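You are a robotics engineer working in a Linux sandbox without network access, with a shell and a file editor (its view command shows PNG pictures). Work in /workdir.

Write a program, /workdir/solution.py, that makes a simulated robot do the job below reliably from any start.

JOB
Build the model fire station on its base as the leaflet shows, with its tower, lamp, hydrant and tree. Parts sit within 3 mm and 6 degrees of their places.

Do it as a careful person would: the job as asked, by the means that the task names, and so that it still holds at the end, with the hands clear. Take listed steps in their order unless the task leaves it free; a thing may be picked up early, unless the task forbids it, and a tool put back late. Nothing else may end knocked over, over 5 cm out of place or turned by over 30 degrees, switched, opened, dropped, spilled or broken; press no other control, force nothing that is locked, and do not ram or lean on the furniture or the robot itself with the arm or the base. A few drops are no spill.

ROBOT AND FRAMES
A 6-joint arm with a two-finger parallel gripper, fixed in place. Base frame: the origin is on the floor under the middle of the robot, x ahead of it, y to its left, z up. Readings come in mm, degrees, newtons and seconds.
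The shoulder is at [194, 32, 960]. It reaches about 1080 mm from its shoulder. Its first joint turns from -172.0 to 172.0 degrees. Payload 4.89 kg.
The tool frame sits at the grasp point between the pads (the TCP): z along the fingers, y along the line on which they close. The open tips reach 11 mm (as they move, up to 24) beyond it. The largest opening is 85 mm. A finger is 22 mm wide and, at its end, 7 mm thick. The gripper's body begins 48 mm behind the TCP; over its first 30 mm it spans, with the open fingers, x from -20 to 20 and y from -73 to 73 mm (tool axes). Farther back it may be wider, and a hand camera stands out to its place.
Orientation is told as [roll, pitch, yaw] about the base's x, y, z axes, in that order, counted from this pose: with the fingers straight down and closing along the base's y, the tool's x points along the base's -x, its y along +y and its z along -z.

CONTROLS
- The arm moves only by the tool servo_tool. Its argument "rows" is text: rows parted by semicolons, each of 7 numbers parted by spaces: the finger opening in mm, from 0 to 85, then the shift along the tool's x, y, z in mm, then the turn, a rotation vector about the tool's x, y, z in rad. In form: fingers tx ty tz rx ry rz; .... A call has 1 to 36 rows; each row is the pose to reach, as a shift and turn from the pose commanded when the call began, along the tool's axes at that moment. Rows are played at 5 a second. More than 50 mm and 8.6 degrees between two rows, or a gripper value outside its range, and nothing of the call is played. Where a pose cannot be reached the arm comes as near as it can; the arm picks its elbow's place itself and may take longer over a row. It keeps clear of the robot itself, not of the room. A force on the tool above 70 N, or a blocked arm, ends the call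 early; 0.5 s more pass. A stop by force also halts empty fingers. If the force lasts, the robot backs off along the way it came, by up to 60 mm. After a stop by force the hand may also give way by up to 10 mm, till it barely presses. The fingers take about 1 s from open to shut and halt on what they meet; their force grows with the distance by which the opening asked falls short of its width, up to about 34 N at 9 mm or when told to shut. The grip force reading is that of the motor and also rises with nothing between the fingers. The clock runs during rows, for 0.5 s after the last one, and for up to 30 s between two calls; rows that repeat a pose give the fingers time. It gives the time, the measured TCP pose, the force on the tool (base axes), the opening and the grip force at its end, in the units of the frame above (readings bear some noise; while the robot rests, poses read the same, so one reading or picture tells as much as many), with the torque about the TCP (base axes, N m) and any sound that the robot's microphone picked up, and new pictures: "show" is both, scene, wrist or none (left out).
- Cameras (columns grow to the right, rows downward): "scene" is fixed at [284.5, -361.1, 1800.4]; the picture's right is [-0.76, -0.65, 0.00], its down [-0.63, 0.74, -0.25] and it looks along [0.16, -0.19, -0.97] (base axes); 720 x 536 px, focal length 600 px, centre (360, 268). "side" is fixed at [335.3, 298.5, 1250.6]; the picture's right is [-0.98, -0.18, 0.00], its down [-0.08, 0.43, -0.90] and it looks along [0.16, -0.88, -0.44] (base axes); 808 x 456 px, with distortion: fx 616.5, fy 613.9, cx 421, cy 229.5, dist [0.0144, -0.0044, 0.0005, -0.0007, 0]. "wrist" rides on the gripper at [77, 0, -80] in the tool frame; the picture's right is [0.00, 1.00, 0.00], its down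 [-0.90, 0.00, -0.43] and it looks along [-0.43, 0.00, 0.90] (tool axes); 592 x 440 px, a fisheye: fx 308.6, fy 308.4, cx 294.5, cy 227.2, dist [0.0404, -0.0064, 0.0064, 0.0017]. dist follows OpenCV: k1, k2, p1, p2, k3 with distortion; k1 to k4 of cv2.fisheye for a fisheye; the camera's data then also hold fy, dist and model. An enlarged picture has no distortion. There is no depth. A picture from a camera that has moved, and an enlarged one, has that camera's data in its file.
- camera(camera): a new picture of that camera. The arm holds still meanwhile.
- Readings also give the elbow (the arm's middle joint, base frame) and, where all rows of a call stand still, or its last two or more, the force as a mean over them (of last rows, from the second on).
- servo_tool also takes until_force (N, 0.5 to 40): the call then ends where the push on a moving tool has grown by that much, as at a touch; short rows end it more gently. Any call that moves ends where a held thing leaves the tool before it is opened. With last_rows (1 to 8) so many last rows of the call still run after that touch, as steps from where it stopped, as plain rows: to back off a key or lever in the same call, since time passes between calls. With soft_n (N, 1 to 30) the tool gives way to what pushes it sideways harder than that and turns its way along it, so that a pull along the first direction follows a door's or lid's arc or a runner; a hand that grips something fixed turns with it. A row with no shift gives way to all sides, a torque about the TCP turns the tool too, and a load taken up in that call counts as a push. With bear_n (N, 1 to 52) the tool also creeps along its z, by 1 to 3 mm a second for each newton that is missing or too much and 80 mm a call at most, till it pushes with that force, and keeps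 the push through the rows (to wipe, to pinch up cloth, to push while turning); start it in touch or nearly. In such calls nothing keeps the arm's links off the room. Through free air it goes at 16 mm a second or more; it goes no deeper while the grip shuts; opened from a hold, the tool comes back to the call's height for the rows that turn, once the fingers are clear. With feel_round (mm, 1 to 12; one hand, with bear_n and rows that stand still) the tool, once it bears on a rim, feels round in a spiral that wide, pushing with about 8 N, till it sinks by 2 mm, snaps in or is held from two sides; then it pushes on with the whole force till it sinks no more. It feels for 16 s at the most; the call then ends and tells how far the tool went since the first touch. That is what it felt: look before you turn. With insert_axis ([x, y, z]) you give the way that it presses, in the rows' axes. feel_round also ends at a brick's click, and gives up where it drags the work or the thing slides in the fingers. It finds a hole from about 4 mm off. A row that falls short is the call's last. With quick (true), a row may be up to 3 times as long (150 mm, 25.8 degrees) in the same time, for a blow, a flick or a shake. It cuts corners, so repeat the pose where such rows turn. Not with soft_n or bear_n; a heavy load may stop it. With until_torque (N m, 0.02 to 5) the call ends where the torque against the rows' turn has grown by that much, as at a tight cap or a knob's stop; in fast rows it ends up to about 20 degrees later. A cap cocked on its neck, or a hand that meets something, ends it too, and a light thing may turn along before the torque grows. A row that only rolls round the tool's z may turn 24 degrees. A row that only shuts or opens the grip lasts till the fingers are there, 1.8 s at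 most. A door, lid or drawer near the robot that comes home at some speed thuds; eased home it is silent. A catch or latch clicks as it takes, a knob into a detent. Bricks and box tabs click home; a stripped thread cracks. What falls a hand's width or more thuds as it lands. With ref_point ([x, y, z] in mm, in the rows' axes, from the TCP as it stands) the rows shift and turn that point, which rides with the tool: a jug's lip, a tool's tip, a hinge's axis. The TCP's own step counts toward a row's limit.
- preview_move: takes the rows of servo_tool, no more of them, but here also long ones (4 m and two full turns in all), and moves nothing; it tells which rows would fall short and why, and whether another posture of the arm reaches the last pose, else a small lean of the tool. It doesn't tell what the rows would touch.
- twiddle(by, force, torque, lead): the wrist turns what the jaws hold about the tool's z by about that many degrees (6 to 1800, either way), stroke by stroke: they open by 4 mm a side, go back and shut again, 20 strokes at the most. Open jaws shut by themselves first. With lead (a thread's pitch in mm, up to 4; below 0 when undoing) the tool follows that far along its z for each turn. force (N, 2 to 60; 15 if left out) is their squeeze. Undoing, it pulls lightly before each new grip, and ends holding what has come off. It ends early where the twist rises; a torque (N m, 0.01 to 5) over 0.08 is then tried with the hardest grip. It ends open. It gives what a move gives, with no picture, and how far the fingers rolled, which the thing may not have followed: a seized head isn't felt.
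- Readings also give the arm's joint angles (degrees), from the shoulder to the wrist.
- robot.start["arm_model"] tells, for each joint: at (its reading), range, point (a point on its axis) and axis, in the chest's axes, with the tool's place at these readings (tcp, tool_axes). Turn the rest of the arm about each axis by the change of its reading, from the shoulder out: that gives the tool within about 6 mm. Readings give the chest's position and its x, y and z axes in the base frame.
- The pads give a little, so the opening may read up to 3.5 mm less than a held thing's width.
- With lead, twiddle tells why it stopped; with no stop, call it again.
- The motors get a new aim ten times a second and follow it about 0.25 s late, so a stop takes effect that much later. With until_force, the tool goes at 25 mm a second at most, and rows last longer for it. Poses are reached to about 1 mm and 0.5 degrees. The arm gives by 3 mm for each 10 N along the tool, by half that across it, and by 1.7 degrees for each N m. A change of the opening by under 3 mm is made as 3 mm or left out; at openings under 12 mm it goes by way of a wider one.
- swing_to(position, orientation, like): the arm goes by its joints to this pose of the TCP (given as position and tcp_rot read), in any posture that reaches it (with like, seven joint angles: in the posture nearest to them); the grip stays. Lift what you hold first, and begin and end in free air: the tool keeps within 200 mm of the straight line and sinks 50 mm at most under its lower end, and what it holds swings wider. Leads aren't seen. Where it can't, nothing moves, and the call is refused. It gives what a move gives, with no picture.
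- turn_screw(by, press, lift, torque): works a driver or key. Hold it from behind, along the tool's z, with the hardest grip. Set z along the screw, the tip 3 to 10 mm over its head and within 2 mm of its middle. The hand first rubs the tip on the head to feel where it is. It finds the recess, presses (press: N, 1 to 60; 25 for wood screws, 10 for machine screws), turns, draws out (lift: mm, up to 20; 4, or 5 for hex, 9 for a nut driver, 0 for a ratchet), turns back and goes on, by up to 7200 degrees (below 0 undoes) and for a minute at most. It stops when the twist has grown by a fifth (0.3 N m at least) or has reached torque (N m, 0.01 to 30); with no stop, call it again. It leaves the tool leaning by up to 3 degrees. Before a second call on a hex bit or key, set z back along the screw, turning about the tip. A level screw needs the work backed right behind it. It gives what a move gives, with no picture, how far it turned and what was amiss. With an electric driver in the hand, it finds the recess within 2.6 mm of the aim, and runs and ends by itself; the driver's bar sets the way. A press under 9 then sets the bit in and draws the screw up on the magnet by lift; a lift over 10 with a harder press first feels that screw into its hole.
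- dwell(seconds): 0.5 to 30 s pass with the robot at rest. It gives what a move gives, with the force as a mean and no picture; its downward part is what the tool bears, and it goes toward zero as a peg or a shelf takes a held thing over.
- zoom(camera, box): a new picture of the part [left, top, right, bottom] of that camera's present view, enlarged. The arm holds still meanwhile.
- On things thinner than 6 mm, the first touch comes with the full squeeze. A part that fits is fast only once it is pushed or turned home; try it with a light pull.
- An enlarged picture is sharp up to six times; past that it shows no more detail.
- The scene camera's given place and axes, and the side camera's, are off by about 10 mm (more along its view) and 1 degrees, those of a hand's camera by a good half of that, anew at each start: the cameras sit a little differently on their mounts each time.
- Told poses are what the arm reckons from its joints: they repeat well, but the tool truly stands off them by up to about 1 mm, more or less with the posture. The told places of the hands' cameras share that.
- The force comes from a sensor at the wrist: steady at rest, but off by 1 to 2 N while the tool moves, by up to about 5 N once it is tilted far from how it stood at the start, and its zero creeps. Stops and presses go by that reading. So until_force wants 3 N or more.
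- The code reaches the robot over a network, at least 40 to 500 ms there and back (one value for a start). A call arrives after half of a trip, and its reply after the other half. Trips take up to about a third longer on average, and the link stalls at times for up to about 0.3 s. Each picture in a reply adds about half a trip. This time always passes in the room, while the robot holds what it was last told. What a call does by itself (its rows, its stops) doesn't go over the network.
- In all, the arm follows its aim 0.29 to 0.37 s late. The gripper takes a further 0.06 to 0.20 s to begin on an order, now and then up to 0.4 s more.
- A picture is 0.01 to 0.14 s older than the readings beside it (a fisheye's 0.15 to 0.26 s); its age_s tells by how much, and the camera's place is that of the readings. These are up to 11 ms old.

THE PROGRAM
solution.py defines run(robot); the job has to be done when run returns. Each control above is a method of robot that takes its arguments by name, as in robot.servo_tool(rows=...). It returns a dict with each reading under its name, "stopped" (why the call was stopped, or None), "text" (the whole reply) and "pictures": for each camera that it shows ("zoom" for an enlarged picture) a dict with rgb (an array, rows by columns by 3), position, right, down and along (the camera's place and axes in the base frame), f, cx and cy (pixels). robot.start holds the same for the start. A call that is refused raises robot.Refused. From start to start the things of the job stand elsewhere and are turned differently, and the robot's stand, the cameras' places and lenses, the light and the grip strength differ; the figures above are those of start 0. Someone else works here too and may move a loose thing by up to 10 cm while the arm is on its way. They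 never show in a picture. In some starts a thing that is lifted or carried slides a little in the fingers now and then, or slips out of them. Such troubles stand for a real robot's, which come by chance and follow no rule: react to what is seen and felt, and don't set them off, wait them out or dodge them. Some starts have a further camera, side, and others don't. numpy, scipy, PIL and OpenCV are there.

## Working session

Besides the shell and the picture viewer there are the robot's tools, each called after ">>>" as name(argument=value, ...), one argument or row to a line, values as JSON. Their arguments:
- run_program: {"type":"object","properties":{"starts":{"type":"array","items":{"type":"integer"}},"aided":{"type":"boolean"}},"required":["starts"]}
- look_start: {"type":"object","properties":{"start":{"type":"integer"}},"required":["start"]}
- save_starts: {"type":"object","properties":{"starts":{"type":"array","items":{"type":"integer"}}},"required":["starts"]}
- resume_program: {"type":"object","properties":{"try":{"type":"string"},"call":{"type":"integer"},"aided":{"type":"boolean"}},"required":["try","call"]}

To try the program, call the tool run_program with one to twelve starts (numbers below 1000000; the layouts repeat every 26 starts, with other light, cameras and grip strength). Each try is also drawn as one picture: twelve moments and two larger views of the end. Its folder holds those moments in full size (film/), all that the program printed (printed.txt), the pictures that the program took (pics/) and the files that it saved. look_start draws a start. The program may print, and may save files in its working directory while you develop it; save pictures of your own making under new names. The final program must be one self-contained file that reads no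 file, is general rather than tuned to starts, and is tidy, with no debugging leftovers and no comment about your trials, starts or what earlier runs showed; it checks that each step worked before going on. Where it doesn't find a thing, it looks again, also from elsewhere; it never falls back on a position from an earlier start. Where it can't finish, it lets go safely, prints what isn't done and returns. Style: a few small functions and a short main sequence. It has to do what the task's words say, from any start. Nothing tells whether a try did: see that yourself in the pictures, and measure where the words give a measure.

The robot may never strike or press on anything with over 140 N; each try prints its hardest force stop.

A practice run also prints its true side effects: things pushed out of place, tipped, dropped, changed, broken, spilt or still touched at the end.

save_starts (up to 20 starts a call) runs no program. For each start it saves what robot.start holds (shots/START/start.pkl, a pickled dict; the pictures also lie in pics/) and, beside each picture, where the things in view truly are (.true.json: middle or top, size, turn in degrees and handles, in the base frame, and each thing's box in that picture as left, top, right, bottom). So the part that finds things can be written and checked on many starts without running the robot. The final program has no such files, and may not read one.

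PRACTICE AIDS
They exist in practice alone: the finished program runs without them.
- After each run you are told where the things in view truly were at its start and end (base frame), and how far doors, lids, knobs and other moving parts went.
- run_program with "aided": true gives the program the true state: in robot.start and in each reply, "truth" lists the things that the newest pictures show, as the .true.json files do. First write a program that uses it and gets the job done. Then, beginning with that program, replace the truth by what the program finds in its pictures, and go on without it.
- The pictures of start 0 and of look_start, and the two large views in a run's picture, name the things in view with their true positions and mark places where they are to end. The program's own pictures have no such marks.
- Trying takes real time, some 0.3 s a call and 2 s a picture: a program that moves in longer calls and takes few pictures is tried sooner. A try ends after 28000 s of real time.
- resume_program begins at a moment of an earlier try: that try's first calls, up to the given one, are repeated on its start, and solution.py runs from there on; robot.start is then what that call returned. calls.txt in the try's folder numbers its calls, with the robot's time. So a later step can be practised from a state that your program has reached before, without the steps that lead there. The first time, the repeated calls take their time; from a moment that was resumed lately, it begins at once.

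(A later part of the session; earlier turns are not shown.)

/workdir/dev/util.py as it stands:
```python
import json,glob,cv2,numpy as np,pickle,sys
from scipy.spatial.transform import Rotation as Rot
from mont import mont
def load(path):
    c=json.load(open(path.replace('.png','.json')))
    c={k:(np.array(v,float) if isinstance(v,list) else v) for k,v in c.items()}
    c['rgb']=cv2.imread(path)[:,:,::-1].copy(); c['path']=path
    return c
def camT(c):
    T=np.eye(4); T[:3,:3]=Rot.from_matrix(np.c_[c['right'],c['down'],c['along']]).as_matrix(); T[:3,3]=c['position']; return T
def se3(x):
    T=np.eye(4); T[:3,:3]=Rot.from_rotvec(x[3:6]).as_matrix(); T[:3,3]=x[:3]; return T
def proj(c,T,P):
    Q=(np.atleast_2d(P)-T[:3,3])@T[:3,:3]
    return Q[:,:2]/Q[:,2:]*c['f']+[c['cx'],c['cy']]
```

```bash
cd /workdir; cat src/f_bench.py src/y_main.py
```

```text
# ---------------------------------------------------------------- the bench: what stands where

SIGHT = unit(np.array([-.3, 0, .95]))   # a line of sight of the hand's camera that is clear of the fingers
TABLE = 740                             # about the height of a work table; the board's is measured
HEADROOM = 125                          # above the board: higher than any loose part
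FAINT, LIKELY, CERTAIN = .1, .35, .66   # scores of a match


def over(thing, size, points, margin=0):
    return (abs(apply(inv(thing.pose), points)[..., :2]) < np.divide(size[:2], 2) + margin).all(-1)


class Bench:
    def __init__(self, robot):
        self.robot, self.arm = robot, Arm(robot)
        self.gain, self.correction, self.scale = 1, np.eye(4), 1
        self.board, self.base, self.leaflet = make_board(), make_base(), make_leaflet()
        self.walls, self.fixtures = make_walls(self.base), [self.leaflet]
        self.parts = [*self.walls, make_roof(self.base), *make_tower(self.base), *make_street(self.base)]

    def things(self, *but):
        return [t for t in (self.base, *self.parts, *self.fixtures) if t.pose is not None and t not in but]

    def put(self, thing, T):
        """Notes a thing's pose; what is built onto it goes along."""
        for part in self.parts:
            if part.built and part.on is thing:
                self.put(part, T @ inv(thing.pose) @ part.pose)
        thing.pose = T

    def ground(self, points, margin=0):
        """The height of the board or the table under the points."""
        return self.board.pose[2, 3] - BOARD[2] * ~over(self.board, BOARD, points, margin)

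    def floor(self, points):
        """The same, with the base's plate."""
        return np.where(over(self.base, PLATE, points), self.base.pose[2, 3] + SEAT, self.ground(points))

    def cloud(self, things):
        return cKDTree(np.vstack([apply(t.pose, np.vstack([t.shape.skin, t.shape.edges[0][::2]])) for t in things]))

    def gap(self, T, opening, cloud):
        """The room between a cloud of points and the hand and wrist."""
        shape, links = hand(opening), self.arm.links(T)
        near = cloud.data
        for axis in (2, 0, 1):
            along = near @ T[:3, axis] - T[:3, 3] @ T[:3, axis]
            near = near[(along > shape.low[axis] - 20) & (along < shape.high[axis] + 20)]
        near = apply(inv(T), near)
        return min(shape.distance(near).min(initial=20), cloud.query(links)[0].min() - 60,
                   (links[:, 2] - self.ground(links)).min() - 60)

    def headway(self, load=(), low=False):
        """A function for how far the tool must rise from a pose to be above all things, or if low, those under it."""
        def cells(points):
            return tuple(np.int32(points[:, :2].T // 10 + 200))

        def need(T):
            points = np.vstack([apply(T, body), self.arm.links(T) - 75 * UP])
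            return (tops[cells(points)] - points[:, 2]).max()

        body, level = np.vstack([hand(OPEN).edges[0], hand(0).edges[0], *load]), self.board.pose[2, 3]
        ceiling = max([level + HEADROOM] + [t.corners()[:, 2].max() + 25 for t in self.things(*self.fixtures)])
        tops, known = np.full((400, 400), level + 20 if low else ceiling), self.cloud(self.things()).data
        np.maximum.at(tops, cells(known), known[:, 2] + 20)
        tops = cv2.dilate(tops, np.ones((5, 5)))
        return need

    def travel(self, goal):
        self.arm.travel(goal, self.headway(), 40)

    def approach(self, goal, load=(), low=False):
        """Travels to above the goal, slowly with a load, then goes down feeling for anything in the way."""
        need = self.headway(load, low)
        self.arm.travel(self.arm.above(goal, need), need, 14 if load else 40)
        if need(goal) > 1 and not self.arm.slide(goal, until_force=8, show="wrist"):
            raise Trouble("something was in the way")

    def withdraw(self):
        """Sets down what is still held, and rises clear of everything."""
        arm = self.arm
        if arm.holding:
            arm.slide(moved(arm.aim, -250 * UP), 2, until_force=5)
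            arm.grip(arm.width + 10)
        arm.slide(arm.above(arm.aim, self.headway()), 30)
        arm.opening = OPEN

    def look(self, points, margin=15):
        """An enlarged picture from the hand's camera that holds the points."""
        lens, local = self.arm.lens, apply(inv(self.arm.tool @ self.arm.mount @ self.correction), points)
        angle = np.arctan2(norm(local[:, :2], axis=1), local[:, 2])[:, None]
        pixels = unit(local[:, :2]) * angle * (1 + lens["dist"][0] * angle ** 2) * lens["f"] + (lens["cx"], lens["cy"])
        full, margin = np.array(lens["rgb"].shape[1::-1]), margin * lens["f"] / norm(local, axis=1).min()
        low, high = np.clip(pixels.min(0) - margin, 0, full), np.clip(pixels.max(0) + margin, 0, full)
        size = int(np.clip(max(high - low), 100, full[1]))
        left, top = (int(v) for v in np.clip((low + high - size) / 2, 0, full - size))
        reply = self.robot.zoom(camera="wrist", box=[left, top, left + size, top + size])
        return View(reply["pictures"]["zoom"], self.arm, self.gain, self.correction, self.scale)

    def vantage(self, points, normals, distance, screens=(), taken=(), slant=25, spin=False):
        """A free pose of the tool from which the points show well, and from another side than in the views taken;
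        with spin, also with the camera the other way round."""
        arm, middle, choices = self.arm, points.mean(0), []
        swing = arm.joints(pose(middle) @ DOWN)[0]
        for yaw, pitch, roll, extra in itertools.product(range(-165, 180, 30), (-40, -20, 0, 20, 45),
                                                         (0, -30, 30), (0, 50)):
            T = pose((0, 0, 0), roll, pitch, swing + yaw) @ DOWN
            sight = apply(T, SIGHT)
            eye = middle - (distance + extra) * sight
            T = moved(T, eye - apply(T, arm.mount[:3, 3]))
            if arm.reaches(T) and apply(T, hand(OPEN).corners)[:, 2].min() > self.board.pose[2, 3] + HEADROOM:
                cost = (norm(arm.joints(T)[3:] - arm.joints(arm.aim)[3:]) / 150 + extra / 100
                        + abs(np.degrees(np.arccos(-sight[2])) - slant) / 25 - 4 * abs(normals @ sight).mean()
                        + sum(4 * np.exp(-norm(unit(middle - view.eye) - sight) ** 2 / .25)
                              + 1.5 * spin * view.pose[:3, 0] @ T[:3, 1] for view in taken))
                choices.append((cost, eye, T))
        best, cloud = (np.inf, None), self.cloud(self.things())
        for cost, eye, T in sorted(choices, key=first):
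            if cost < best[0] and self.gap(T, OPEN, cloud) > 15:
                hidden = np.mean(~in_sight(eye, points, [(t.shape, t.pose) for t in screens]))
                best = min(best, (cost + 5 * hidden, T), key=first)
        if best[1] is None:
            raise Trouble("there is no place to look from")
        return best[1]

    def inspect(self, thing, count, views=(), distance=220, margin=15, spin=False):
        """Adds close pictures of a thing from further sides to the views."""
        (points, normals, _), T, views = thing.shape.samples(100), thing.pose, list(views)
        for _ in range(count):
            self.travel(self.vantage(apply(T, points), normals @ T[:3, :3].T, distance, self.things(thing), views,
                                     spin=spin))
            views.append(self.look(thing.corners(), margin))
        return views

    def look_down(self, middle, slant=5):
        """A wide picture from high above a point."""
        patch = middle + np.array([(i, j, 0) for i in (-230, 230) for j in (-230, 230)])
        self.travel(self.vantage(patch, UP, 370, slant=slant))
        return self.look(patch, 0)

    def overview(self, slant=5):
        return [self.look_down(apply(self.board.pose, (x, -15, 0)), slant) for x in (300, 100, -100, -300)]

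    def as_known(self, middle):
        """Whether every part's place is known, and a new picture shows the things round that point still there."""
        views = [self.look_down(np.r_[middle[:2], self.board.pose[2, 3]])]
        seen = [colour_match(t.shape, t.pose, views, self.things(t)) for t in self.things(*self.fixtures)]
        log("known", *("%s %.2f %.2f" % (t.name, *s) for t, s in zip(self.things(), seen) if s[0] < .4 < s[1]))  # DEV
        return len(seen) > len(self.parts) and all(match > .3 or shown < .5 for match, shown in seen)

    def possible(self, thing, T):
        """From 0 to 1: a thing rests on something, and is neither sunk into the ground nor inside another."""
        shape, skin, inside = thing.shape, apply(T, thing.shape.skin), 0
        if not thing.on or thing.on.pose is not None and norm((thing.on.pose @ thing.seat - T)[:3, 3]) < 8:
            return 1
        heights = np.where(over(self.board, BOARD, skin, 20), skin[:, 2] - self.ground(skin, -4), 0)
        gap = heights.min()
        for other in self.things(thing, self.leaflet):
            points = apply(inv(T) @ other.pose, other.shape.skin - 2 * other.shape.normals)
            distances = shape.distance(points[norm(points - shape.middle, axis=1) < shape.radius + 10])
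            gap, inside = distances.min(initial=gap), inside + np.sum(distances < -.7)
        return (gap < 10 and np.mean(heights < -3) < .03) / (1 + (inside / 40) ** 2)

    def score(self, thing, T, quality, views):
        """How likely the thing is at T: its edges and colours show, and not just those of a like thing behind it."""
        others, points = self.things(thing), apply(T, thing.shape.samples(100)[0])
        match, shown = colour_match(thing.shape, T, views, others)
        like = [t for t in self.things(thing, self.base, self.leaflet) if akin(t.shape.colour, thing.shape.colour)]
        fresh = (sum(view.shows(3 * points - 2 * view.eye, like).sum() for view in views)
                 / max(1, sum(view.shows(points, []).sum() for view in views)))
        return quality * match * min(1, .2 + 2 * shown) * min(1, .4 + 1.5 * fresh) * self.possible(thing, T)

    def refine(self, thing, T, views, floor):
        """A score and the exact pose for a rough one; the thing rests level unless the pictures say otherwise."""
        def scored(start, doubt, reach):
            self.put(thing, start)
            T, quality = fit(thing.shape, start, views, self.things(thing), doubt, reach)
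            return self.score(thing, T, quality, views), T

        tilt = 1 if thing is self.base else 8
        score, T = scored(T, spread(5, 5, 4, tilt, tilt, 10), 8)
        if FAINT < score < CERTAIN:
            score, T = max((score, T), scored(T, spread(5, 5, 5, tilt, tilt, 10), 12), key=first)
        return max((score - .06, T), scored(thing.levelled(T, floor), spread(5, 5, .2, 0, 0, 5), 6), key=first)

    def guesses(self, thing, views, floor, wrong, level):
        """Rough poses: where the thing was, where it belongs, then level or leaning anywhere but at the wrong spots."""
        def allowed(points):
            far = [norm((points - spot)[:, :2], axis=1) > thing.shape.radius for spot in wrong]
            return over(self.board, BOARD, points, 90) & np.all(far, axis=0)

        yield thing.pose
        if thing.on and thing.on.pose is not None:
            yield thing.on.pose @ thing.seat
        others = self.things(thing) if thing.on else []
        for tilt, discount in [(0, 1)] if level else ((0, 1), (10, 1), (35, 1), (120, 1), (35, .7), (120, .7)):
            for rest in (thing.rests * 3)[:3]:
                yield search(thing.shape, views, others, floor, allowed, rest, tilt, discount)

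    def find(self, thing, views, least=LIKELY, level=False):
        """Searches the views for a thing, upright or fallen. If it is there, notes its pose and gives its score."""
        best, wrong, floor = (least, thing.pose), [], self.ground if thing is self.base else self.floor
        for T in self.guesses(thing, views, floor, wrong, level or thing is self.base):
            if T is not None:
                score, T = self.refine(thing, T, views, floor)
                log("  guess", "%.2f" % score, fmt(T @ pose(thing.shape.middle)))  # DEV
                best = max(best, (score - .03 * (best[0] > least), T), key=first)
                if score > CERTAIN:
                    break
                if colour_match(thing.shape, T, views, self.things(thing))[0] < .4 and not thing.windows:
                    wrong.append(apply(T, thing.shape.middle))
        self.put(thing, best[1])
        log("find", thing.name, len(views), "%.2f" % best[0], best[0] > least and (fmt(thing.pose), off(thing)))  # DEV
        return best[0] * (best[0] > least)

    def find_top(self, wall, views):
        """A wall's outline is the same both ways up; its windows tell which end is the top."""
        flipped = wall.pose @ pose(2 * wall.shape.middle, roll=180)
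        here, there = (np.vstack([view.skin(wall.windows, T, self.things())[0] for view in views]).sum(0)
                       for T in (wall.pose, flipped))
        log("top", wall.name, "%.2f %.2f" % (here[0] / (here[1] + 1), there[0] / (there[1] + 1)))  # DEV
        if here[0] * there[1] > 1.15 * here[1] * there[0]:   # redder where the windows should be
            wall.pose = flipped

    def locate(self, thing):
        """Measures a thing from close by; where it has fallen or the match is weak, from more sides."""
        if thing.pose is None:
            raise Trouble(f"the {thing.name} was not found")
        views = self.inspect(thing, 2, margin=40 if thing.tries else 15)
        score = self.find(thing, views, FAINT)
        if score < CERTAIN or lean(thing.pose) > 10:
            views = self.inspect(thing, 2, views, margin=25)
            keep(self, thing, views)  # DEV
            score = self.find(thing, views)
        if not score:
            thing.pose = thing.pose if thing.built else None
            raise Trouble(f"the {thing.name} is not where it was")
        if thing.windows:
            self.find_top(thing, views)

    def take_stock(self, views):
        """Checks that each part is where it was, and searches for the others; the surest are settled first.
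        A part that is lost may have been taken for a like one, so those are searched for again too."""
        keep(self, None, views)  # DEV
        lost = {part.shape.colour for part in self.parts if part.pose is None}
        for part in self.things(self.base, *self.fixtures):
            match, shown = colour_match(part.shape, part.pose, views, self.things(part))
            log("stock", part.name, "%.2f %.2f" % (match, shown))  # DEV
            if shown > .5 and match < (.25 if part.built else .5) or not part.built and part.shape.colour in lost:
                part.pose = None
            part.built &= part.pose is not None and part.on.built
        by_size = sorted(self.parts, key=lambda part: -np.prod(part.shape.high + 10))
        for least, part in itertools.product((CERTAIN, .55, LIKELY, FAINT), by_size):
            if part.pose is None:
                self.find(part, views, least, level=least > LIKELY)


# ---------------------------------------------------------------- the first survey

def balance(images):
    """Gains that give the light table top its usual colour."""
    return np.array([165, 158, 142]) / np.percentile(np.vstack([i.reshape(-1, 3) for i in images]), 85, axis=0)


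def rough_board(view):
    """The pose at which the picture is darker inside the board's rim than outside, all round; its y points away."""
    rim = np.array([(x / 6, y / 2, 0) for x in range(-6, 7) for y in range(-2, 3) if abs(x) == 6 or abs(y) == 2])

    def merit(tries):
        turns = Rotation.from_euler("z", -tries[:, 3:], degrees=True).as_matrix()
        inner, outer = (view.sample(rim * np.add(BOARD, extra) / 2 @ turns + tries[:, None, :3]).sum(2) + 1
                        for extra in (-30, 30))
        return np.log(outer / inner).clip(-.3, .9).sum(1)

    rays = np.c_[RANDOM.uniform(-.7, .7, (30000, 2)) * view.centre / view.f, np.ones(30000)] @ view.pose[:3, :3].T
    spots = view.eye + rays * (TABLE - view.eye[2]) / rays[:, 2:]
    bests = np.array([anneal(merit, np.c_[spots, RANDOM.uniform(0, 180, 30000)], (50, 50, 0, 4), 25) for _ in range(3)])
    *xyz, yaw = bests[merit(bests).argmax()]
    return max((pose(xyz, yaw=yaw + turn) for turn in (0, 180)), key=lambda T: T[:2, 1] @ T[:2, 3])


def find_board(bench):
    """Finds the board roughly with the fixed camera, then gives pictures of it from the hand's."""
    board, scene, bench.gain = bench.board, bench.robot.camera(camera="scene")["pictures"]["scene"], 1
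    board.pose = bench.leaflet.pose = rough_board(View(scene, bench.arm, 1))
    views = bench.overview()
    bench.gain = balance([view.image for view in views])
    for view in views:
        view.image *= bench.gain
    log("rough board", fmt(board.pose))  # DEV
    for reach in (140, 50):
        board.pose, quality = fit(board.shape, board.pose, views, [], spread(50, 50, 0, 0, 0, 5), reach)
        log("board", fmt(board.pose), quality)  # DEV
    skins = [view.skin(board.shape, board.pose, []) for view in views]
    to_grey = 52 / np.median(np.vstack([rgb[colours == "dark"] for rgb, colours, _ in skins]), axis=0)
    for view in views:
        view.image *= to_grey
    bench.gain *= to_grey
    bench.leaflet.pose = board.pose
    log("gain", bench.gain)  # DEV
    return views


def calibrate(bench, views):
    """Measures the base from all round, and with it the lens and how the camera sits on the hand."""
    base, board = bench.base, bench.board
    guesses = [search(base.shape, views, [], bench.ground, lambda points: over(board, BOARD, points))
               for _ in range(3)]
    if guesses[0] is None:
        return False
    base.pose = max(guesses, key=lambda T: colour_match(base.shape, T, views, []))
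    near = bench.inspect(base, 6, distance=270, spin=True)
    told, f = near[0].pose, near[0].f
    base.pose, quality = fit(base.shape, base.pose, near + views, [], spread(8, 8, 8, .05, .05, 4), 24,
                             camera_doubt=np.r_[spread(7, 7, 9, .7, .7, .7), .005])
    worst = min(fit(base.shape, base.pose, [view], [], spread(0, 0, 0, 0, 0, 0), 1)[1] for view in near)
    log("calibrated", fmt(inv(told) @ near[0].pose), near[0].f / f, "base", fmt(base.pose), "%.2f %.2f" % (worst, quality))  # DEV
    if quality < .68 or worst < .55:
        return False
    bench.correction, bench.scale, board.pose[2, 3] = inv(told) @ near[0].pose, near[0].f / f, base.pose[2, 3]
    board.pose = bench.leaflet.pose = fit(board.shape, board.pose, views, [base], spread(9, 9, 0, 0, 0, 2), 24)[0]
    log("board", fmt(board.pose), off(board))  # DEV
    return True


def survey(bench):
    for _ in range(4):
        views = find_board(bench)
        if calibrate(bench, views):
            bench.take_stock(views)
            bench.fixtures += [make_holder(wall.pose) for wall in bench.walls if wall.pose is not None]
            return
    raise Trouble("the base was not found")


# ---------------------------------------------------------------- the job

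def build(bench):
    """Works through the leaflet. After any trouble, and at the end, the whole board is looked over."""
    for turn in range(30):
        if give_up(bench, turn): break  # DEV
        try:
            if turn:
                views = bench.overview(5 if turn % 2 else 25)
                bench.find(bench.base, views)
                bench.locate(bench.base)
                bench.take_stock(views)
            missing = [part for part in bench.parts if not part.built]
            if not missing:
                return
            for part in missing:
                put_in(bench, part)
        except Trouble as trouble:
            print("Looking again:", trouble)
            log("TROUBLE", trouble, last())  # DEV
            bench.withdraw()


def run(robot):
    robot = Spy(robot)  # DEV
    bench = Bench(robot)
    STATE["bench"] = bench  # DEV
    try:
        if not resumed(bench):  # DEV
         survey(bench)
        build(bench)
    except (Trouble, robot.Refused) as trouble:
        print("Stopped:", trouble)
        if bench.arm.holding:
            bench.withdraw()
    print("Not done:", ", ".join(part.name for part in bench.parts if not part.built) or "nothing")
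```

```bash
cd /workdir; cat src/g_work.py
```

```text
# ---------------------------------------------------------------- choosing a grasp

TILTS = [quarter + angle for quarter in (0, 90, 180, 270) for angle in (0, 12, 22, 30, 38, 45, 52, 60, 68, 78)]
PAD_SPOTS = (0, 4), (5, 5.5), (-5, 5.5), (7.5, 3.5), (-7.5, 3.5)   # off a pad's middle line, and back from its tip


class Grasp:
    """hold is the tool's pose in the part's axes, loose the opening at which the part is let go."""

    def __init__(self, frame, width, tilt, aside, past, cost):
        self.hold = frame @ pose(pitch=tilt) @ DOWN @ pose((aside, 0, past - tips(width)))
        self.width, self.loose, self.cost = width, min(width + 10, OPEN), cost
        self.openings = sorted({min(width + extra, OPEN) for extra in (24, 13, 8)}, reverse=True)


@functools.lru_cache(None)
def grasps(part):
    """All grasps at which the hand is clear of the part itself; those with the pads' ends or corners cost more."""
    every = [Grasp(frame, width, tilt, aside, past, min(rank, 1) + (past != bite) + abs(aside) / 4 + 2 * (width > 80))
             for rank, (frame, width, bite) in enumerate(part.grips)
             for tilt in TILTS for aside, past in ((0, bite), *PAD_SPOTS)]
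    points = np.vstack([part.shape.samples(300)[0], part.shape.corners])
    return [g for g in every if hand(g.width + 10).distance(apply(inv(g.hold), points)).min() > 1.2]


def backed(T, rise):
    """The tool's pose that much higher, along a way that keeps the gap between the fingers in its plane."""
    way = UP - T[2, 1] * T[:3, 1]
    return moved(T, rise * way / way[2])


def slant(tools):
    """The cost of the tool's lean at each of these poses."""
    angle = np.degrees(np.arccos(np.clip(-tools[:, 2, 2], -1, 1)))
    return np.where(angle < 70, angle / 20 + (angle / 50) ** 4 + 4 * abs(tools[:, 2, 1]), np.inf)


def tightness(bench, cloud, T, opening, width):
    """How tight it is for the hand to come down to T with that opening, to close to that width, and to see it."""
    for shape in hand(opening), hand(width):
        points = apply(T, np.vstack([shape.corners, shape.edges[0]]))
        if (points[:, 2] - bench.ground(points, 3)).min() < .7:
            return np.inf
    least, sight = 5, np.linspace(bench.arm.mount[:3, 3], (0, 0, 15), 30)[:-4]
    for rise in (0, 20, 45, 75):
        least = min(least, bench.gap(backed(T, rise), opening, cloud)) if bench.arm.reaches(backed(T, rise / 2)) else 0
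        if least < 1.2:
            return np.inf
    blind = any(cloud.query(apply(backed(T, rise), sight), distance_upper_bound=5)[0].min() < 5 for rise in (20, 35))
    return 5 - least + 3 * blind + abs(bench.arm.joints(T)[5]) / 400


def easiest(bench, cloud, poses, grasp, openings, limit):
    """Of the part's poses, the one that suits the grasp best: its cost, the pose and the opening to come down with."""
    best = np.inf, None, None
    for cost, T in sorted(zip(slant(poses @ grasp.hold), poses), key=first):
        for rank, opening in enumerate(openings):
            if cost + 1.5 * rank < min(limit, best[0] - .25):
                total = cost + 1.5 * rank + tightness(bench, cloud, T @ grasp.hold, opening, grasp.width)
                best = min(best, (total, T, opening), key=first)
    return best


def plan(bench, part, goals):
    """The best grasp that suits the part both where it is and at one of the goals, these two poses as turned to suit
    it, and the opening to come down with; or None. The more tries a part has had, the more the choice varies."""
    cloud, best = bench.cloud(bench.things(part)), (np.inf, None)
    starts, goals = part.alike([part.pose]), part.alike(goals)
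    choices = [(grasp.cost + RANDOM.uniform(0, part.tries), slant(starts @ grasp.hold).min(),
                slant(goals @ grasp.hold).min(initial=np.inf), grasp) for grasp in grasps(part)]
    for cost, here, there, grasp in sorted(choices, key=lambda choice: sum(choice[:3])):
        if cost + here + there < best[0] - .25:
            here, start, opening = easiest(bench, cloud, starts, grasp, grasp.openings, best[0] - cost - there)
            if cost + here + there < best[0]:
                there, goal, _ = easiest(bench, cloud, goals, grasp, [grasp.loose], best[0] - cost - here)
                best = min(best, (cost + here + there, (copy.copy(grasp), start, goal, opening)), key=first)
    log("plan", part.name, "cost %.1f" % best[0], best[1] and (fmt(best[1][0].hold), best[1][3], fmt(best[1][2])))  # DEV
    return best[1]


def free_places(bench, part, rest):
    """Poses at which the part rests that way on the board, with room round it, nearby and in easy reach."""
    cloud, spots = bench.cloud(bench.things(part)), []
    points = apply(bench.board.pose, list(itertools.product(range(-380, 381, 20), range(-110, 111, 20), [0])))
    merit = (cloud.query(points + 30 * UP)[0].clip(0, 100) - norm(points - part.pose[:3, 3], axis=1) / 20
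             - (abs(norm((points - bench.arm.shoulder)[:, :2], axis=1) - 580) - 100).clip(0) / 4)
    for point in points[np.argsort(-merit)]:
        if len(spots) < 6 and all(norm(point - spot) > 75 for spot in spots):
            spots.append(point)
    places = [part.laid(rest, spot, yaw) for spot in spots for yaw in range(0, 360 if lean(rest) else part.period, 45)]
    return [T for T in places if cloud.query(apply(T, part.shape.samples(400)[0]))[0].min() > 12]


def plan_stop(bench, part):
    """A plan to set the part down where other grasps take it on to its place, directly or by further stops."""
    def suits(grasp, poses):
        return easiest(bench, cloud, part.alike(poses), grasp, [grasp.loose], 8)[0] < 8

    cloud, goals, onward = bench.cloud(bench.things(part)), [part.on.pose @ part.seat], []
    for rest in part.rests:
        onward += [grasp for grasp in grasps(part) if grasp not in onward and suits(grasp, goals)]
        goals = [T for T in free_places(bench, part, rest) if any(suits(grasp, [T]) for grasp in onward)]
        for rise in (0, 6) if part.shape.radius < 15 else (0,):   # the finger tips may reach below a tiny part
            chosen = plan(bench, part, [moved(T, rise * UP) for T in goals])
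            if chosen:
                return chosen


def plan_clearing(bench, part):
    """A loose neighbour that keeps the hand from the part, and a plan to set it aside; or None."""
    cloud = bench.cloud([part])
    loose = [(cloud.query(other.corners())[0].min(), other) for other in bench.things(part) if not other.built]
    for distance, other in sorted(loose, key=first)[:3]:
        T, other.pose = other.pose, None
        helps = distance < 100 and (plan(bench, part, [part.on.pose @ part.seat]) or plan_stop(bench, part))
        other.pose = T
        for rest in other.rests if helps else ():
            chosen = plan(bench, other, [T for T in free_places(bench, other, rest) if cloud.query(T[:3, 3])[0] > 120])
            if chosen:
                return other, chosen


def ways_out(bench, part, cloud):
    """Level shifts of the part, first those that meet nothing and end with much room on the board."""
    skin, middle, choices = apply(part.pose, part.shape.samples(400)[0]), apply(part.pose, part.shape.middle), []
    near = cloud.data[cloud.query_ball_point(middle, part.shape.radius + 120)]
    for yaw, length in itertools.product(heading(part.pose) + np.arange(0, 360, 15), (50, 85, 120)):
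        shift = apply(pose(yaw=yaw), (length, 0, 0))
        met = sum(np.sum(part.shape.distance(apply(inv(part.pose), near - k * shift / 12)) < -1) for k in range(1, 13))
        room = min(45, cloud.query(skin + shift)[0].min()) - 200 * ~over(bench.board, BOARD, middle + shift, -30)
        choices.append((met - room + length / 8 + RANDOM.uniform(0, 3 * part.tries), shift))
    return [shift for cost, shift in sorted(choices, key=first) if cost < 120][:25]


def plan_push(bench, part):
    """Where the shut fingers come down beside the part, and the shift that pushes it free; or None."""
    cloud, skin = bench.cloud(bench.things(part)), apply(part.pose, part.shape.samples(600)[0])
    for shift, freedom in itertools.product(ways_out(bench, part, cloud), np.linspace(0, 1, 100) ** 2):
        spot, way = skin.mean(0) + freedom * (RANDOM.choice(skin) - skin.mean(0)), unit(shift)
        T = pose(spot, *freedom * RANDOM.uniform(-40, 40, 2), RANDOM.uniform(0, 360)) @ DOWN @ pose((0, 0, -tips(0)))
        height = skin[:, 2].min() + 2 + freedom * RANDOM.uniform(0, 25)
        T = moved(T, (height - apply(T, hand(0).corners)[:, 2].min()) * UP)
        back = next(k for k in itertools.count(0, 4) if hand(0).distance(apply(inv(T), skin + k * way)).min() > 4)
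        T = moved(T, -back * way)
        if back and all(tightness(bench, cloud, moved(T, k * shift / 8), 0, 0) < np.inf for k in range(9)):
            return T, shift


# ---------------------------------------------------------------- picking and placing

def measure(bench, thing, doubt):
    """Corrects a thing's pose by one more picture, from where the hand is."""
    view = bench.look(thing.corners())
    T, quality = fit(thing.shape, thing.pose, [view], bench.things(thing), doubt, 3)
    log("measure", thing.name, fmt(inv(thing.pose) @ T), "%.2f" % quality, off(thing))  # DEV
    shot(view, [thing], bench)  # DEV
    if 0 < quality < .4:   # at 0 it is hidden, and stays as it was known
        raise Trouble(f"the {thing.name} is not where it was")
    bench.put(thing, T)


def measure_hold(bench, part, grasp):
    """Looks at the part in the fingers: it sits as it did, or it has slid, or it has swung between the pads too."""
    arm = bench.arm
    if not arm.holding:
        raise Trouble(f"the {part.name} slipped out of the fingers")
    part.pose, tilt = arm.tool @ inv(grasp.hold), np.degrees(np.arctan(arm.tool[2, 0] / arm.tool[2, 2]))
    pads = arm.tool @ pose((0, 0, tips(grasp.width) - 8), pitch=tilt)   # z is the way that a part slides
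    views, others, fits = [bench.look(part.corners(), 20)], bench.things(part), []
    for cost, drop, slide, swing, reach in ((0, 0, .2, .2, 1), (.04, 3, 7, .3, 12), (.07, 3, 7, 6, 12),
                                            (.06, 18, 7, .3, 12), (.09, 18, 7, 6, 12)):
        T, quality = fit(part.shape, moved(part.pose, drop * pads[:3, 2]), views, others,
                         spread(.2 + slide / 15, .3, slide, .3, swing, .3), reach, pads)
        fits.append((max(quality, .45) - cost, T))
    log("hold", arm.width, *("%s %.2f" % (fmt(inv(pads) @ T @ inv(part.pose) @ pads), q) for q, T in fits), off(part))  # DEV
    part.pose = max(fits, key=first)[1]
    shot(views[0], [part], bench)  # DEV
    grasp.hold = inv(part.pose) @ arm.tool


def pick(bench, part, grasp, opening):
    arm, T = bench.arm, part.pose @ grasp.hold
    arm.opening, rise = opening, part.corners()[:, 2].max() + 12 - apply(T, hand(opening).corners)[:, 2].min()
    bench.approach(backed(T, rise))
    measure(bench, part, spread(1, 1, .1, .1, .1, .3))
    T = part.pose @ grasp.hold
    arm.settle(backed(T, rise), lambda tool: 8 * abs((inv(T) @ tool)[1, 3]) / (opening - grasp.width))
    if not arm.slide(moved(arm.aim, (T - backed(T, rise))[:3, 3]), 3, until_force=6):
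        raise Trouble(f"the fingers met something on the way down to the {part.name}")
    if not arm.clasp(grasp.width):
        arm.grip(opening)
        raise Trouble(f"the fingers did not close on the {part.name}")
    log("gripped", arm.width, arm.force, arm.squeeze)  # DEV
    measure(bench, part, spread(1, 1, .3, .5, .5, 1))
    grasp.hold = inv(part.pose) @ arm.tool
    arm.slide(moved(arm.aim, 20 * UP), 5)


def place(bench, part, grasp, support, seat, depth, low=False):
    """Lines the held part up over its seat on the support, eases it down that deep and lets go."""
    arm, heights = bench.arm, apply(seat, part.shape.corners)[:, 2]
    foot = part.shape.corners[heights < heights.min() + .5]

    def error(tool):
        return norm((apply(tool @ inv(grasp.hold), foot) - apply(support.pose @ seat, foot))[:, :2], axis=1).max() / .35

    def height():
        return (arm.tool @ inv(grasp.hold) - support.pose @ seat)[2, 3]

    def above(by):
        return moved(support.pose @ seat @ grasp.hold, by * UP)

    def lower(to, step, force, **options):
        arm.slide(moved(arm.aim, (to - height()) * UP), step, until_force=force, show="wrist", **options)
        log("  lower", to, fmt(inv(support.pose @ seat) @ arm.tool @ inv(grasp.hold)), arm.force, arm.width, last())  # DEV
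        return height()

    part.pose = None
    bench.approach(above(depth + 24), [apply(inv(grasp.hold), part.shape.skin)], low)
    for _ in range(3):
        measure_hold(bench, part, grasp)
        if support is not bench.board:
            measure(bench, support, spread(1, 1, .1, .02, .02, .3))
        arm.settle(above(depth + 4), error)
        log("  settled", fmt(inv(support.pose @ seat) @ arm.tool @ inv(grasp.hold)), arm.force)  # DEV
        if depth > 12 and lower(depth - 3.5, 1, 3.5) < depth - 2 and lower(4, 2.6, 8) > 6 and arm.holding:
            lower(4, 1, 10, soft_n=1)   # it binds in the slots, so the hand gives way to them
            arm.aim = arm.tool
        if height() < 20 and lower(-6, .9, 5) < (20 if depth > 12 else 2.5) and arm.holding:   # slots guide it home
            bench.robot.dwell(seconds=1.5)   # the arm comes to rest
            part.pose = moved(support.pose @ seat, UP * height() * (height() > 2.5))
            arm.grip(grasp.loose)
            arm.slide(moved(arm.aim, 45 * UP), 8, show="wrist")
            return
        arm.slide(moved(arm.aim, (depth + 16 - height()) * UP), 6, show="wrist")
    raise Trouble(f"the {part.name} does not go down onto its place")


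def carry(bench, part, chosen, support, depth):
    """Does what was planned; where the part cannot be placed, it is put back."""
    grasp, part.pose, goal, opening = chosen
    home, part.tries = inv(bench.board.pose) @ part.pose, part.tries + 1
    low = bench.as_known((part.pose + goal)[:3, 3] / 2)
    pick(bench, part, grasp, opening)
    try:
        place(bench, part, grasp, support, inv(support.pose) @ goal, depth, low)
    except Trouble:
        part.pose = None
        if bench.arm.holding:
            place(bench, part, grasp, bench.board, home, 11)
        raise


def push(bench, part):
    chosen, part.tries = plan_push(bench, part), part.tries + 1
    log("push", part.name, chosen and (fmt(chosen[0]), chosen[1].round()))  # DEV
    if not chosen:
        raise Trouble(f"there is no way to get at the {part.name}")
    (start, shift), bench.arm.opening = chosen, 0
    bench.approach(backed(start, 75))
    if bench.arm.slide(start, 3, until_force=6):
        bench.arm.slide(moved(start, shift), 4, until_force=6)
        part.pose = moved(part.pose, .9 * (bench.arm.tool - start)[:3, 3])
        bench.arm.slide(moved(bench.arm.aim, -5 * unit(shift)), 3)


def advance(bench, part):
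    """Takes a part to its place, or else a step nearer to that: to a stop, rid of a neighbour, or pushed free."""
    if chosen := plan(bench, part, [part.on.pose @ part.seat]):
        carry(bench, part, chosen, part.on, part.depth)
    elif chosen := plan_stop(bench, part):
        carry(bench, part, chosen, bench.board, 4)
    elif clearing := plan_clearing(bench, part):
        carry(bench, *clearing, bench.board, 4)
    else:
        push(bench, part)


def in_place(part):
    """Whether a part sits well within the tolerances of its place."""
    offset = inv(part.on.pose @ part.seat) @ part.pose
    return (norm(apply(offset, part.shape.middle) - part.shape.middle) < 2.2 and lean(offset) < 4
            and (part.period == ROUND or abs(wrap(heading(offset), part.period)) < 4))


def put_in(bench, part):
    """Works on a part until a picture shows it in its place."""
    for _ in range(5):
        bench.locate(part)
        if not in_place(part):
            advance(bench, part)
        if in_place(part):
            measure(bench, part, spread(1, 1, .5, .5, .5, 2))
            part.built = in_place(part)
        bench.withdraw()
        if part.built:
            return
    raise Trouble(f"the {part.name} does not stay in its place")
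```

```bash
cd /workdir/dev; cat core.py hooks.py ed.py; ls; ls ../runs | tail -30
```

```text
import glob,os,sys,time
os.environ['OMP_NUM_THREADS']='1'
exec(compile(''.join(open(f).read() for f in sorted(glob.glob('/workdir/src/[a-x]_*.py'))),'sol','exec'))
from util import load,mont,pickle
from types import SimpleNamespace as NS
def mkview(c,X=(np.eye(4),1),gain=1.,width=85):
    M=twist(np.r_[76.8,0,-79.2,0,0,0]); M[:3,:3]=Rotation.from_matrix(np.c_[[0,1,0],[-.9026,0,-.4305],[-.4305,0,.9026]]).as_matrix()
    v=View(c,NS(width=width,tool=camera_pose(c)@inv(M)),gain,*X); v.rgb=c['rgb']; return v
def draw(v,items,others=(),scale=1):
    im=cv2.resize(np.uint8(np.clip(getattr(v,'rgb',v.image),0,255)),None,fx=scale,fy=scale,interpolation=cv2.INTER_CUBIC)
    for sh,T in items:
        P=apply(T,sh.outline(apply(inv(T),v.eye))[0]); P=P[v.shows(P,others)]
        for p in v.pixels(P): cv2.circle(im,tuple(np.round(((p+.5)*scale-.5)*16).astype(int)),12,(0,255,0),-1,cv2.LINE_AA,4)
    return im
def fmt(T): return '(%.2f %.2f %.2f | %.2f %.2f %.2f)'%(*T[:3,3],*Rotation.from_matrix(T[:3,:3]).as_euler('xyz',degrees=True))
def kit():
    base=make_base(); parts=make_walls(base)+[make_roof(base)]+make_tower(base)+make_street(base)
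    board=make_board()
    return board,base,parts
def zooms(run): return sorted(glob.glob(f'/workdir/runs/{run}/pics/*zoom.png'),key=lambda f:int(os.path.basename(f).split('_')[0]))
RUNS=['015_start%d'%s for s in (0,16,17,21,22,92,123,20)]
import json
exec(open('/workdir/dev/hooks.py').read().split('def fmt')[0])
def truth(run,first=True):
    out={}
    for l in open(f'/workdir/runs/{run}/replies.txt'):
        for t in json.loads(l).get('truth') or []: out[t['name'],tuple(t['centre'])]=t
    return list(out.values())
def err(p,T,tr):
    c=apply(T,p.shape.middle-(3*UP if p.name=='spire' else 0)); t=min([t for t in tr if t['name']==NAMES[p.name]],key=lambda t:norm(t['centre']-c))
    return '%-10s d=%-18s yaw %5.1f tilt %4.1f/%-2d'%(p.name,(c-t['centre']).round(1),wrap(heading(T)-t['yaw'],p.period)*(p.period>15),lean(T),t['tilt']),norm(c-t['centre'])
LOG=[]; VERBOSE=[False]
def log(*a):
    LOG.append(a)
    if VERBOSE[0]: print(*a)
def off(p): return ''
def shot(*a): pass
def keep(*a): pass
import re
def run_view(run,call,width=85):
    """The view of a zoom call of a run, with that run's calibration."""
    calls=[int(l.split()[0]) for l in open(f'/workdir/runs/{run}/calls.txt') if 'zoom' in l]
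    l=[l for l in open(f'/workdir/runs/{run}/log.txt') if 'calibrated' in l][-1]
    v=[float(x) for x in re.findall(r'-?\d+\.\d+',l.split('calibrated')[1])]
    Z=zooms(run)
    if run not in GAIN:
        ims=[load(z)['rgb'] for z in Z[:4]]; g=balance(ims); px=np.vstack([i.reshape(-1,3) for i in ims])*g
        dark=px[(px.max(1)<90)&(px.max(1)>30)&(np.ptp(px,axis=1)<14)]; GAIN[run]=g*52/np.median(dark,axis=0)
        for l in open(f'/workdir/runs/{run}/log.txt'):
            if ' gain ' in l: GAIN[run]=np.array([float(x) for x in re.findall(r'\d+\.\d*',l.split('gain')[1])])
    return mkview(load(Z[calls.index(call)]),(pose(v[:3],*v[3:6]),v[6]),GAIN[run],width)
GAIN={}
START=pickle.load(open('/workdir/shots/1/start.pkl','rb'))
BENCH=[]
def kept(path):
    """A bench and the views as they were at that moment of a run."""
    d=pickle.load(open(path,'rb'))
    if not BENCH: BENCH.append(Bench(NS(start=START)))
    b=BENCH[0]; b.board.pose=d['board']; b.fixtures=[b.fixtures[0]]+[make_holder(T) for T in d['holders']]; b.fixtures[0].pose=d['board']
    b.arm.shoulder=d.get('shoulder',b.arm.shoulder)
    by={t.name:t for t in [b.base]+b.parts}
    for n,(T,built) in d['poses'].items(): by[n].pose,by[n].built=T,built
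    views=[]
    for V in d['views']:
        v=View.__new__(View); v.pose,v.f,v.centre,v.hand=V['pose'],V['f'],V['centre'],(hand(85),V['tool']); v.image=np.float32(cv2.imdecode(V['png'],1)); views.append(v)
    return b,by,views,d


# DEV hooks
import warnings; warnings.filterwarnings("ignore", "Gimbal")
STATE = {"truth": {}, "reply": None, "n": 0, "rounds": 7}
NAMES = {"base": "diorama base", "long wall": "long brick wall", "left wall": "short brick wall", "right wall": "short brick wall", "left door": "red bay door", "right door": "red bay door", "name wall": "name wall", "roof": "station roof", "tower": "hose tower", "belfry": "belfry", "spire": "green spire", "tree": "model tree", "hydrant": "hydrant", "lamp": "street lamp", "board": "black work board"}
def fmt(T): return '(%.2f %.2f %.2f | %.2f %.2f %.2f)' % (*T[:3, 3], *Rotation.from_matrix(T[:3, :3]).as_euler('xyz', degrees=True))
def log(*a):
    STATE["upset"] = a[0] == "TROUBLE" or (STATE.get("upset") and a[0] != "gripped")
    with open("log.txt", "a") as f: print("[%d %.0f]" % (STATE["n"], STATE.get("clock", 0)), *a, file=f)
def last():
    r = STATE["reply"]
    return [(r["stopped"] or "")[:40]] + [l for l in r["text"].split("\n") if "sound" in l or "heard" in l or "click" in l]
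def off(part):
    c = [np.array(t["centre"]) - apply(part.pose, part.shape.middle) for t in STATE.get("now", []) if t["name"] == NAMES[part.name]]
    t = [t for t in STATE.get("now", []) if t["name"] == NAMES[part.name]]
    if not c: return ""
    i = np.argmin(norm(c, axis=1))
    return "TRUE-est %s tilt %s" % (c[i].round(1), t[i]["tilt"])
def shot(view, things, bench):
    im = np.uint8(np.clip(view.image, 0, 255))
    for t in things:
        P = apply(t.pose, t.shape.outline(apply(inv(t.pose), view.eye))[0]); P = P[view.shows(P, bench.things(t))]
        for p in view.pixels(P): cv2.circle(im, tuple(int(v) for v in np.round(p * 16)), 12, (0, 255, 0), -1, cv2.LINE_AA, 4)
    cv2.imwrite("s%04d_%s.jpg" % (STATE["n"], things[-1].name.replace(" ", "")), im[:, :, ::-1])
def keep(bench, thing, views):
    import pickle
    if thing is None or thing.pose is None or lean(thing.pose) > 10 or STATE.get("upset"):
        V = [dict(pose=v.pose, f=v.f, centre=v.centre, tool=v.hand[1], png=cv2.imencode(".png", np.uint8(np.clip(v.image + .5, 0, 255)))[1]) for v in views]
        pickle.dump(dict(thing=thing and thing.name, views=V, board=bench.board.pose, truth=STATE.get("now"), holders=[f.pose for f in bench.fixtures if f.name == "holder"], shoulder=bench.arm.shoulder,
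                         poses={t.name: (t.pose, t.built) for t in [bench.base] + bench.parts}), open("k%04d.pkl" % STATE["n"], "wb"))
class Spy:
    def __init__(s, robot):
        s.r, s.start, s.Refused = robot, robot.start, robot.Refused; s.note(robot.start)
        if RESUME: s.start = {**robot.start, **RESUME["start"], "pictures": {**robot.servo_tool(rows="85 0 0 0 0 0 0", show="both")["pictures"]}}; globals()["DICE"] = np.random.default_rng(SEED); return
        global DICE; DICE = np.random.default_rng(int(robot.start["pictures"]["scene"]["rgb"].sum()) + SEED)
    def note(s, r):
        STATE["reply"] = r; STATE["clock"] = r.get("clock", STATE.get("clock"))
        if r.get("truth"):
            STATE["now"] = r["truth"]
            for t in r["truth"]: STATE["truth"][t["name"], tuple(t["centre"])] = t
        import json
        with open("replies.txt", "a") as f: f.write(json.dumps({"n": STATE["n"], **{k: v for k, v in r.items() if k != "pictures"}}, default=lambda a: np.asarray(a).tolist()) + "\n")
        return r
    def __getattr__(s, name):
        def call(**k):
            STATE["n"] += 1; STATE["zooms"] = STATE.get("zooms", 0) + (name == "zoom")
            if name == "servo_tool" and STATE.pop("drop", 0):
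                rows = k["rows"].split(";"); at = DICE.integers(1, max(2, len(rows) - 3))
                k["rows"] = ";".join(rows[:at] + [" ".join(["%.1f" % min(85, float(r.split()[0]) + 22)] + r.split()[1:]) for r in rows[at:at + 4]])
                return s.note({**s.r.servo_tool(**k), "stopped": "test drop"})
            return s.note(getattr(s.r, name)(**k))
        return call
_travel, _carry = Arm.travel, carry
def travel(self, goal, need, step):
    STATE["drop"] = step < 20 and STATE.pop("doomed", 0)
    _travel(self, goal, need, step)
def carry(bench, part, *a):
    STATE["doomed"] = part.tries == 0 and DICE.random() < DROP.get(part.name, DROP.get("*", 0))
    _carry(bench, part, *a)
Arm.travel = travel
_put_in = put_in
def put_in(bench, part):
    if STATE.pop("first", 0) or give_up(bench, 0): raise Trouble("resumed or done")
    try: _put_in(bench, part)
    except Trouble:
        part.fails = getattr(part, "fails", 0) + 1
        if part.fails > 4 or part.tries > 8:
            log("GIVEN UP", part.name); print("GIVEN UP", part.name)
            bench.parts = [p for p in bench.parts if p is not part and p.on is not part and p.on.on is not part]
            bench.fixtures += [part] * (part.pose is not None); part.built = True
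        raise
def give_up(bench, turn):
    return bool(RESUME) and all(p.built for p in bench.parts if p.name in RESUME["until"])
def resumed(bench):
    if not RESUME: return False
    R = RESUME; bench.gain, bench.correction, bench.scale = np.array(R["gain"]), pose(R["cal"][:3], *R["cal"][3:6]), R["cal"][6]
    bench.board.pose = bench.leaflet.pose = np.array(R["board"]); bench.fixtures += [make_holder(np.array(T)) for T in R["holders"]]
    for t in [bench.base] + bench.parts:
        T, t.built = R["poses"].get(t.name, (None, True)); t.pose = T and np.array(T); t.tries = int(t.name in R["until"])
    bench.parts = [p for p in bench.parts if p.name in R["poses"]]; STATE["first"] = 1
    return True
def sub(path,*pairs):
    path='/workdir/'+path; s=open(path).read()
    for a,b in zip(pairs[::2],pairs[1::2]):
        assert s.count(a)==1,(path,s.count(a),a)
        s=s.replace(a,b)
    open(path,'w').write(s)
def cut(path,a,b,new):
    """Replaces from the text a up to (not including) the text b."""
    path='/workdir/'+path; s=open(path).read(); i=s.index(a); j=s.index(b,i) if b else len(s)
    open(path,'w').write(s[:i]+new+s[j:])
an4.py
an5.py
ba.py
bm.py
bm.sh
bs.py
bs2.py
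bs3.py
bv.py
col.pkl
col.py
conf.py
core.py
drops.py
ed.py
gb.pkl
geo.py
geo2.py
geo_base.py
geo_parts.py
geo_roof.py
he1.npy
he1b.npy
hooks.py
jumps.py
lib0.py
m0.png
m1.png
main_aided.py
mont.py
rect.py
rep.py
rs.py
story.py
t1.py
t10.py
t11.py
t12.py
t13.py
t14.py
t15.py
t16.py
t17.py
t18.py
t19.py
t2.py
t3.py
t4.py
t5.py
t6.py
t7.py
t8.py
t9.py
tab.py
tr.py
util.py
v.png
v2.png
035_start284
035_start285
036_start265
037_start265
038_start262
039_start262
040_start265
040_start286
040_start287
040_start290
040_start292
040_start293
040_start294
040_start295
040_start296
040_start297
040_start298
040_start299
041_start294
041_start299
041_start300
041_start301
041_start302
041_start303
041_start304
041_start305
041_start306
041_start307
041_start308
041_start309
```

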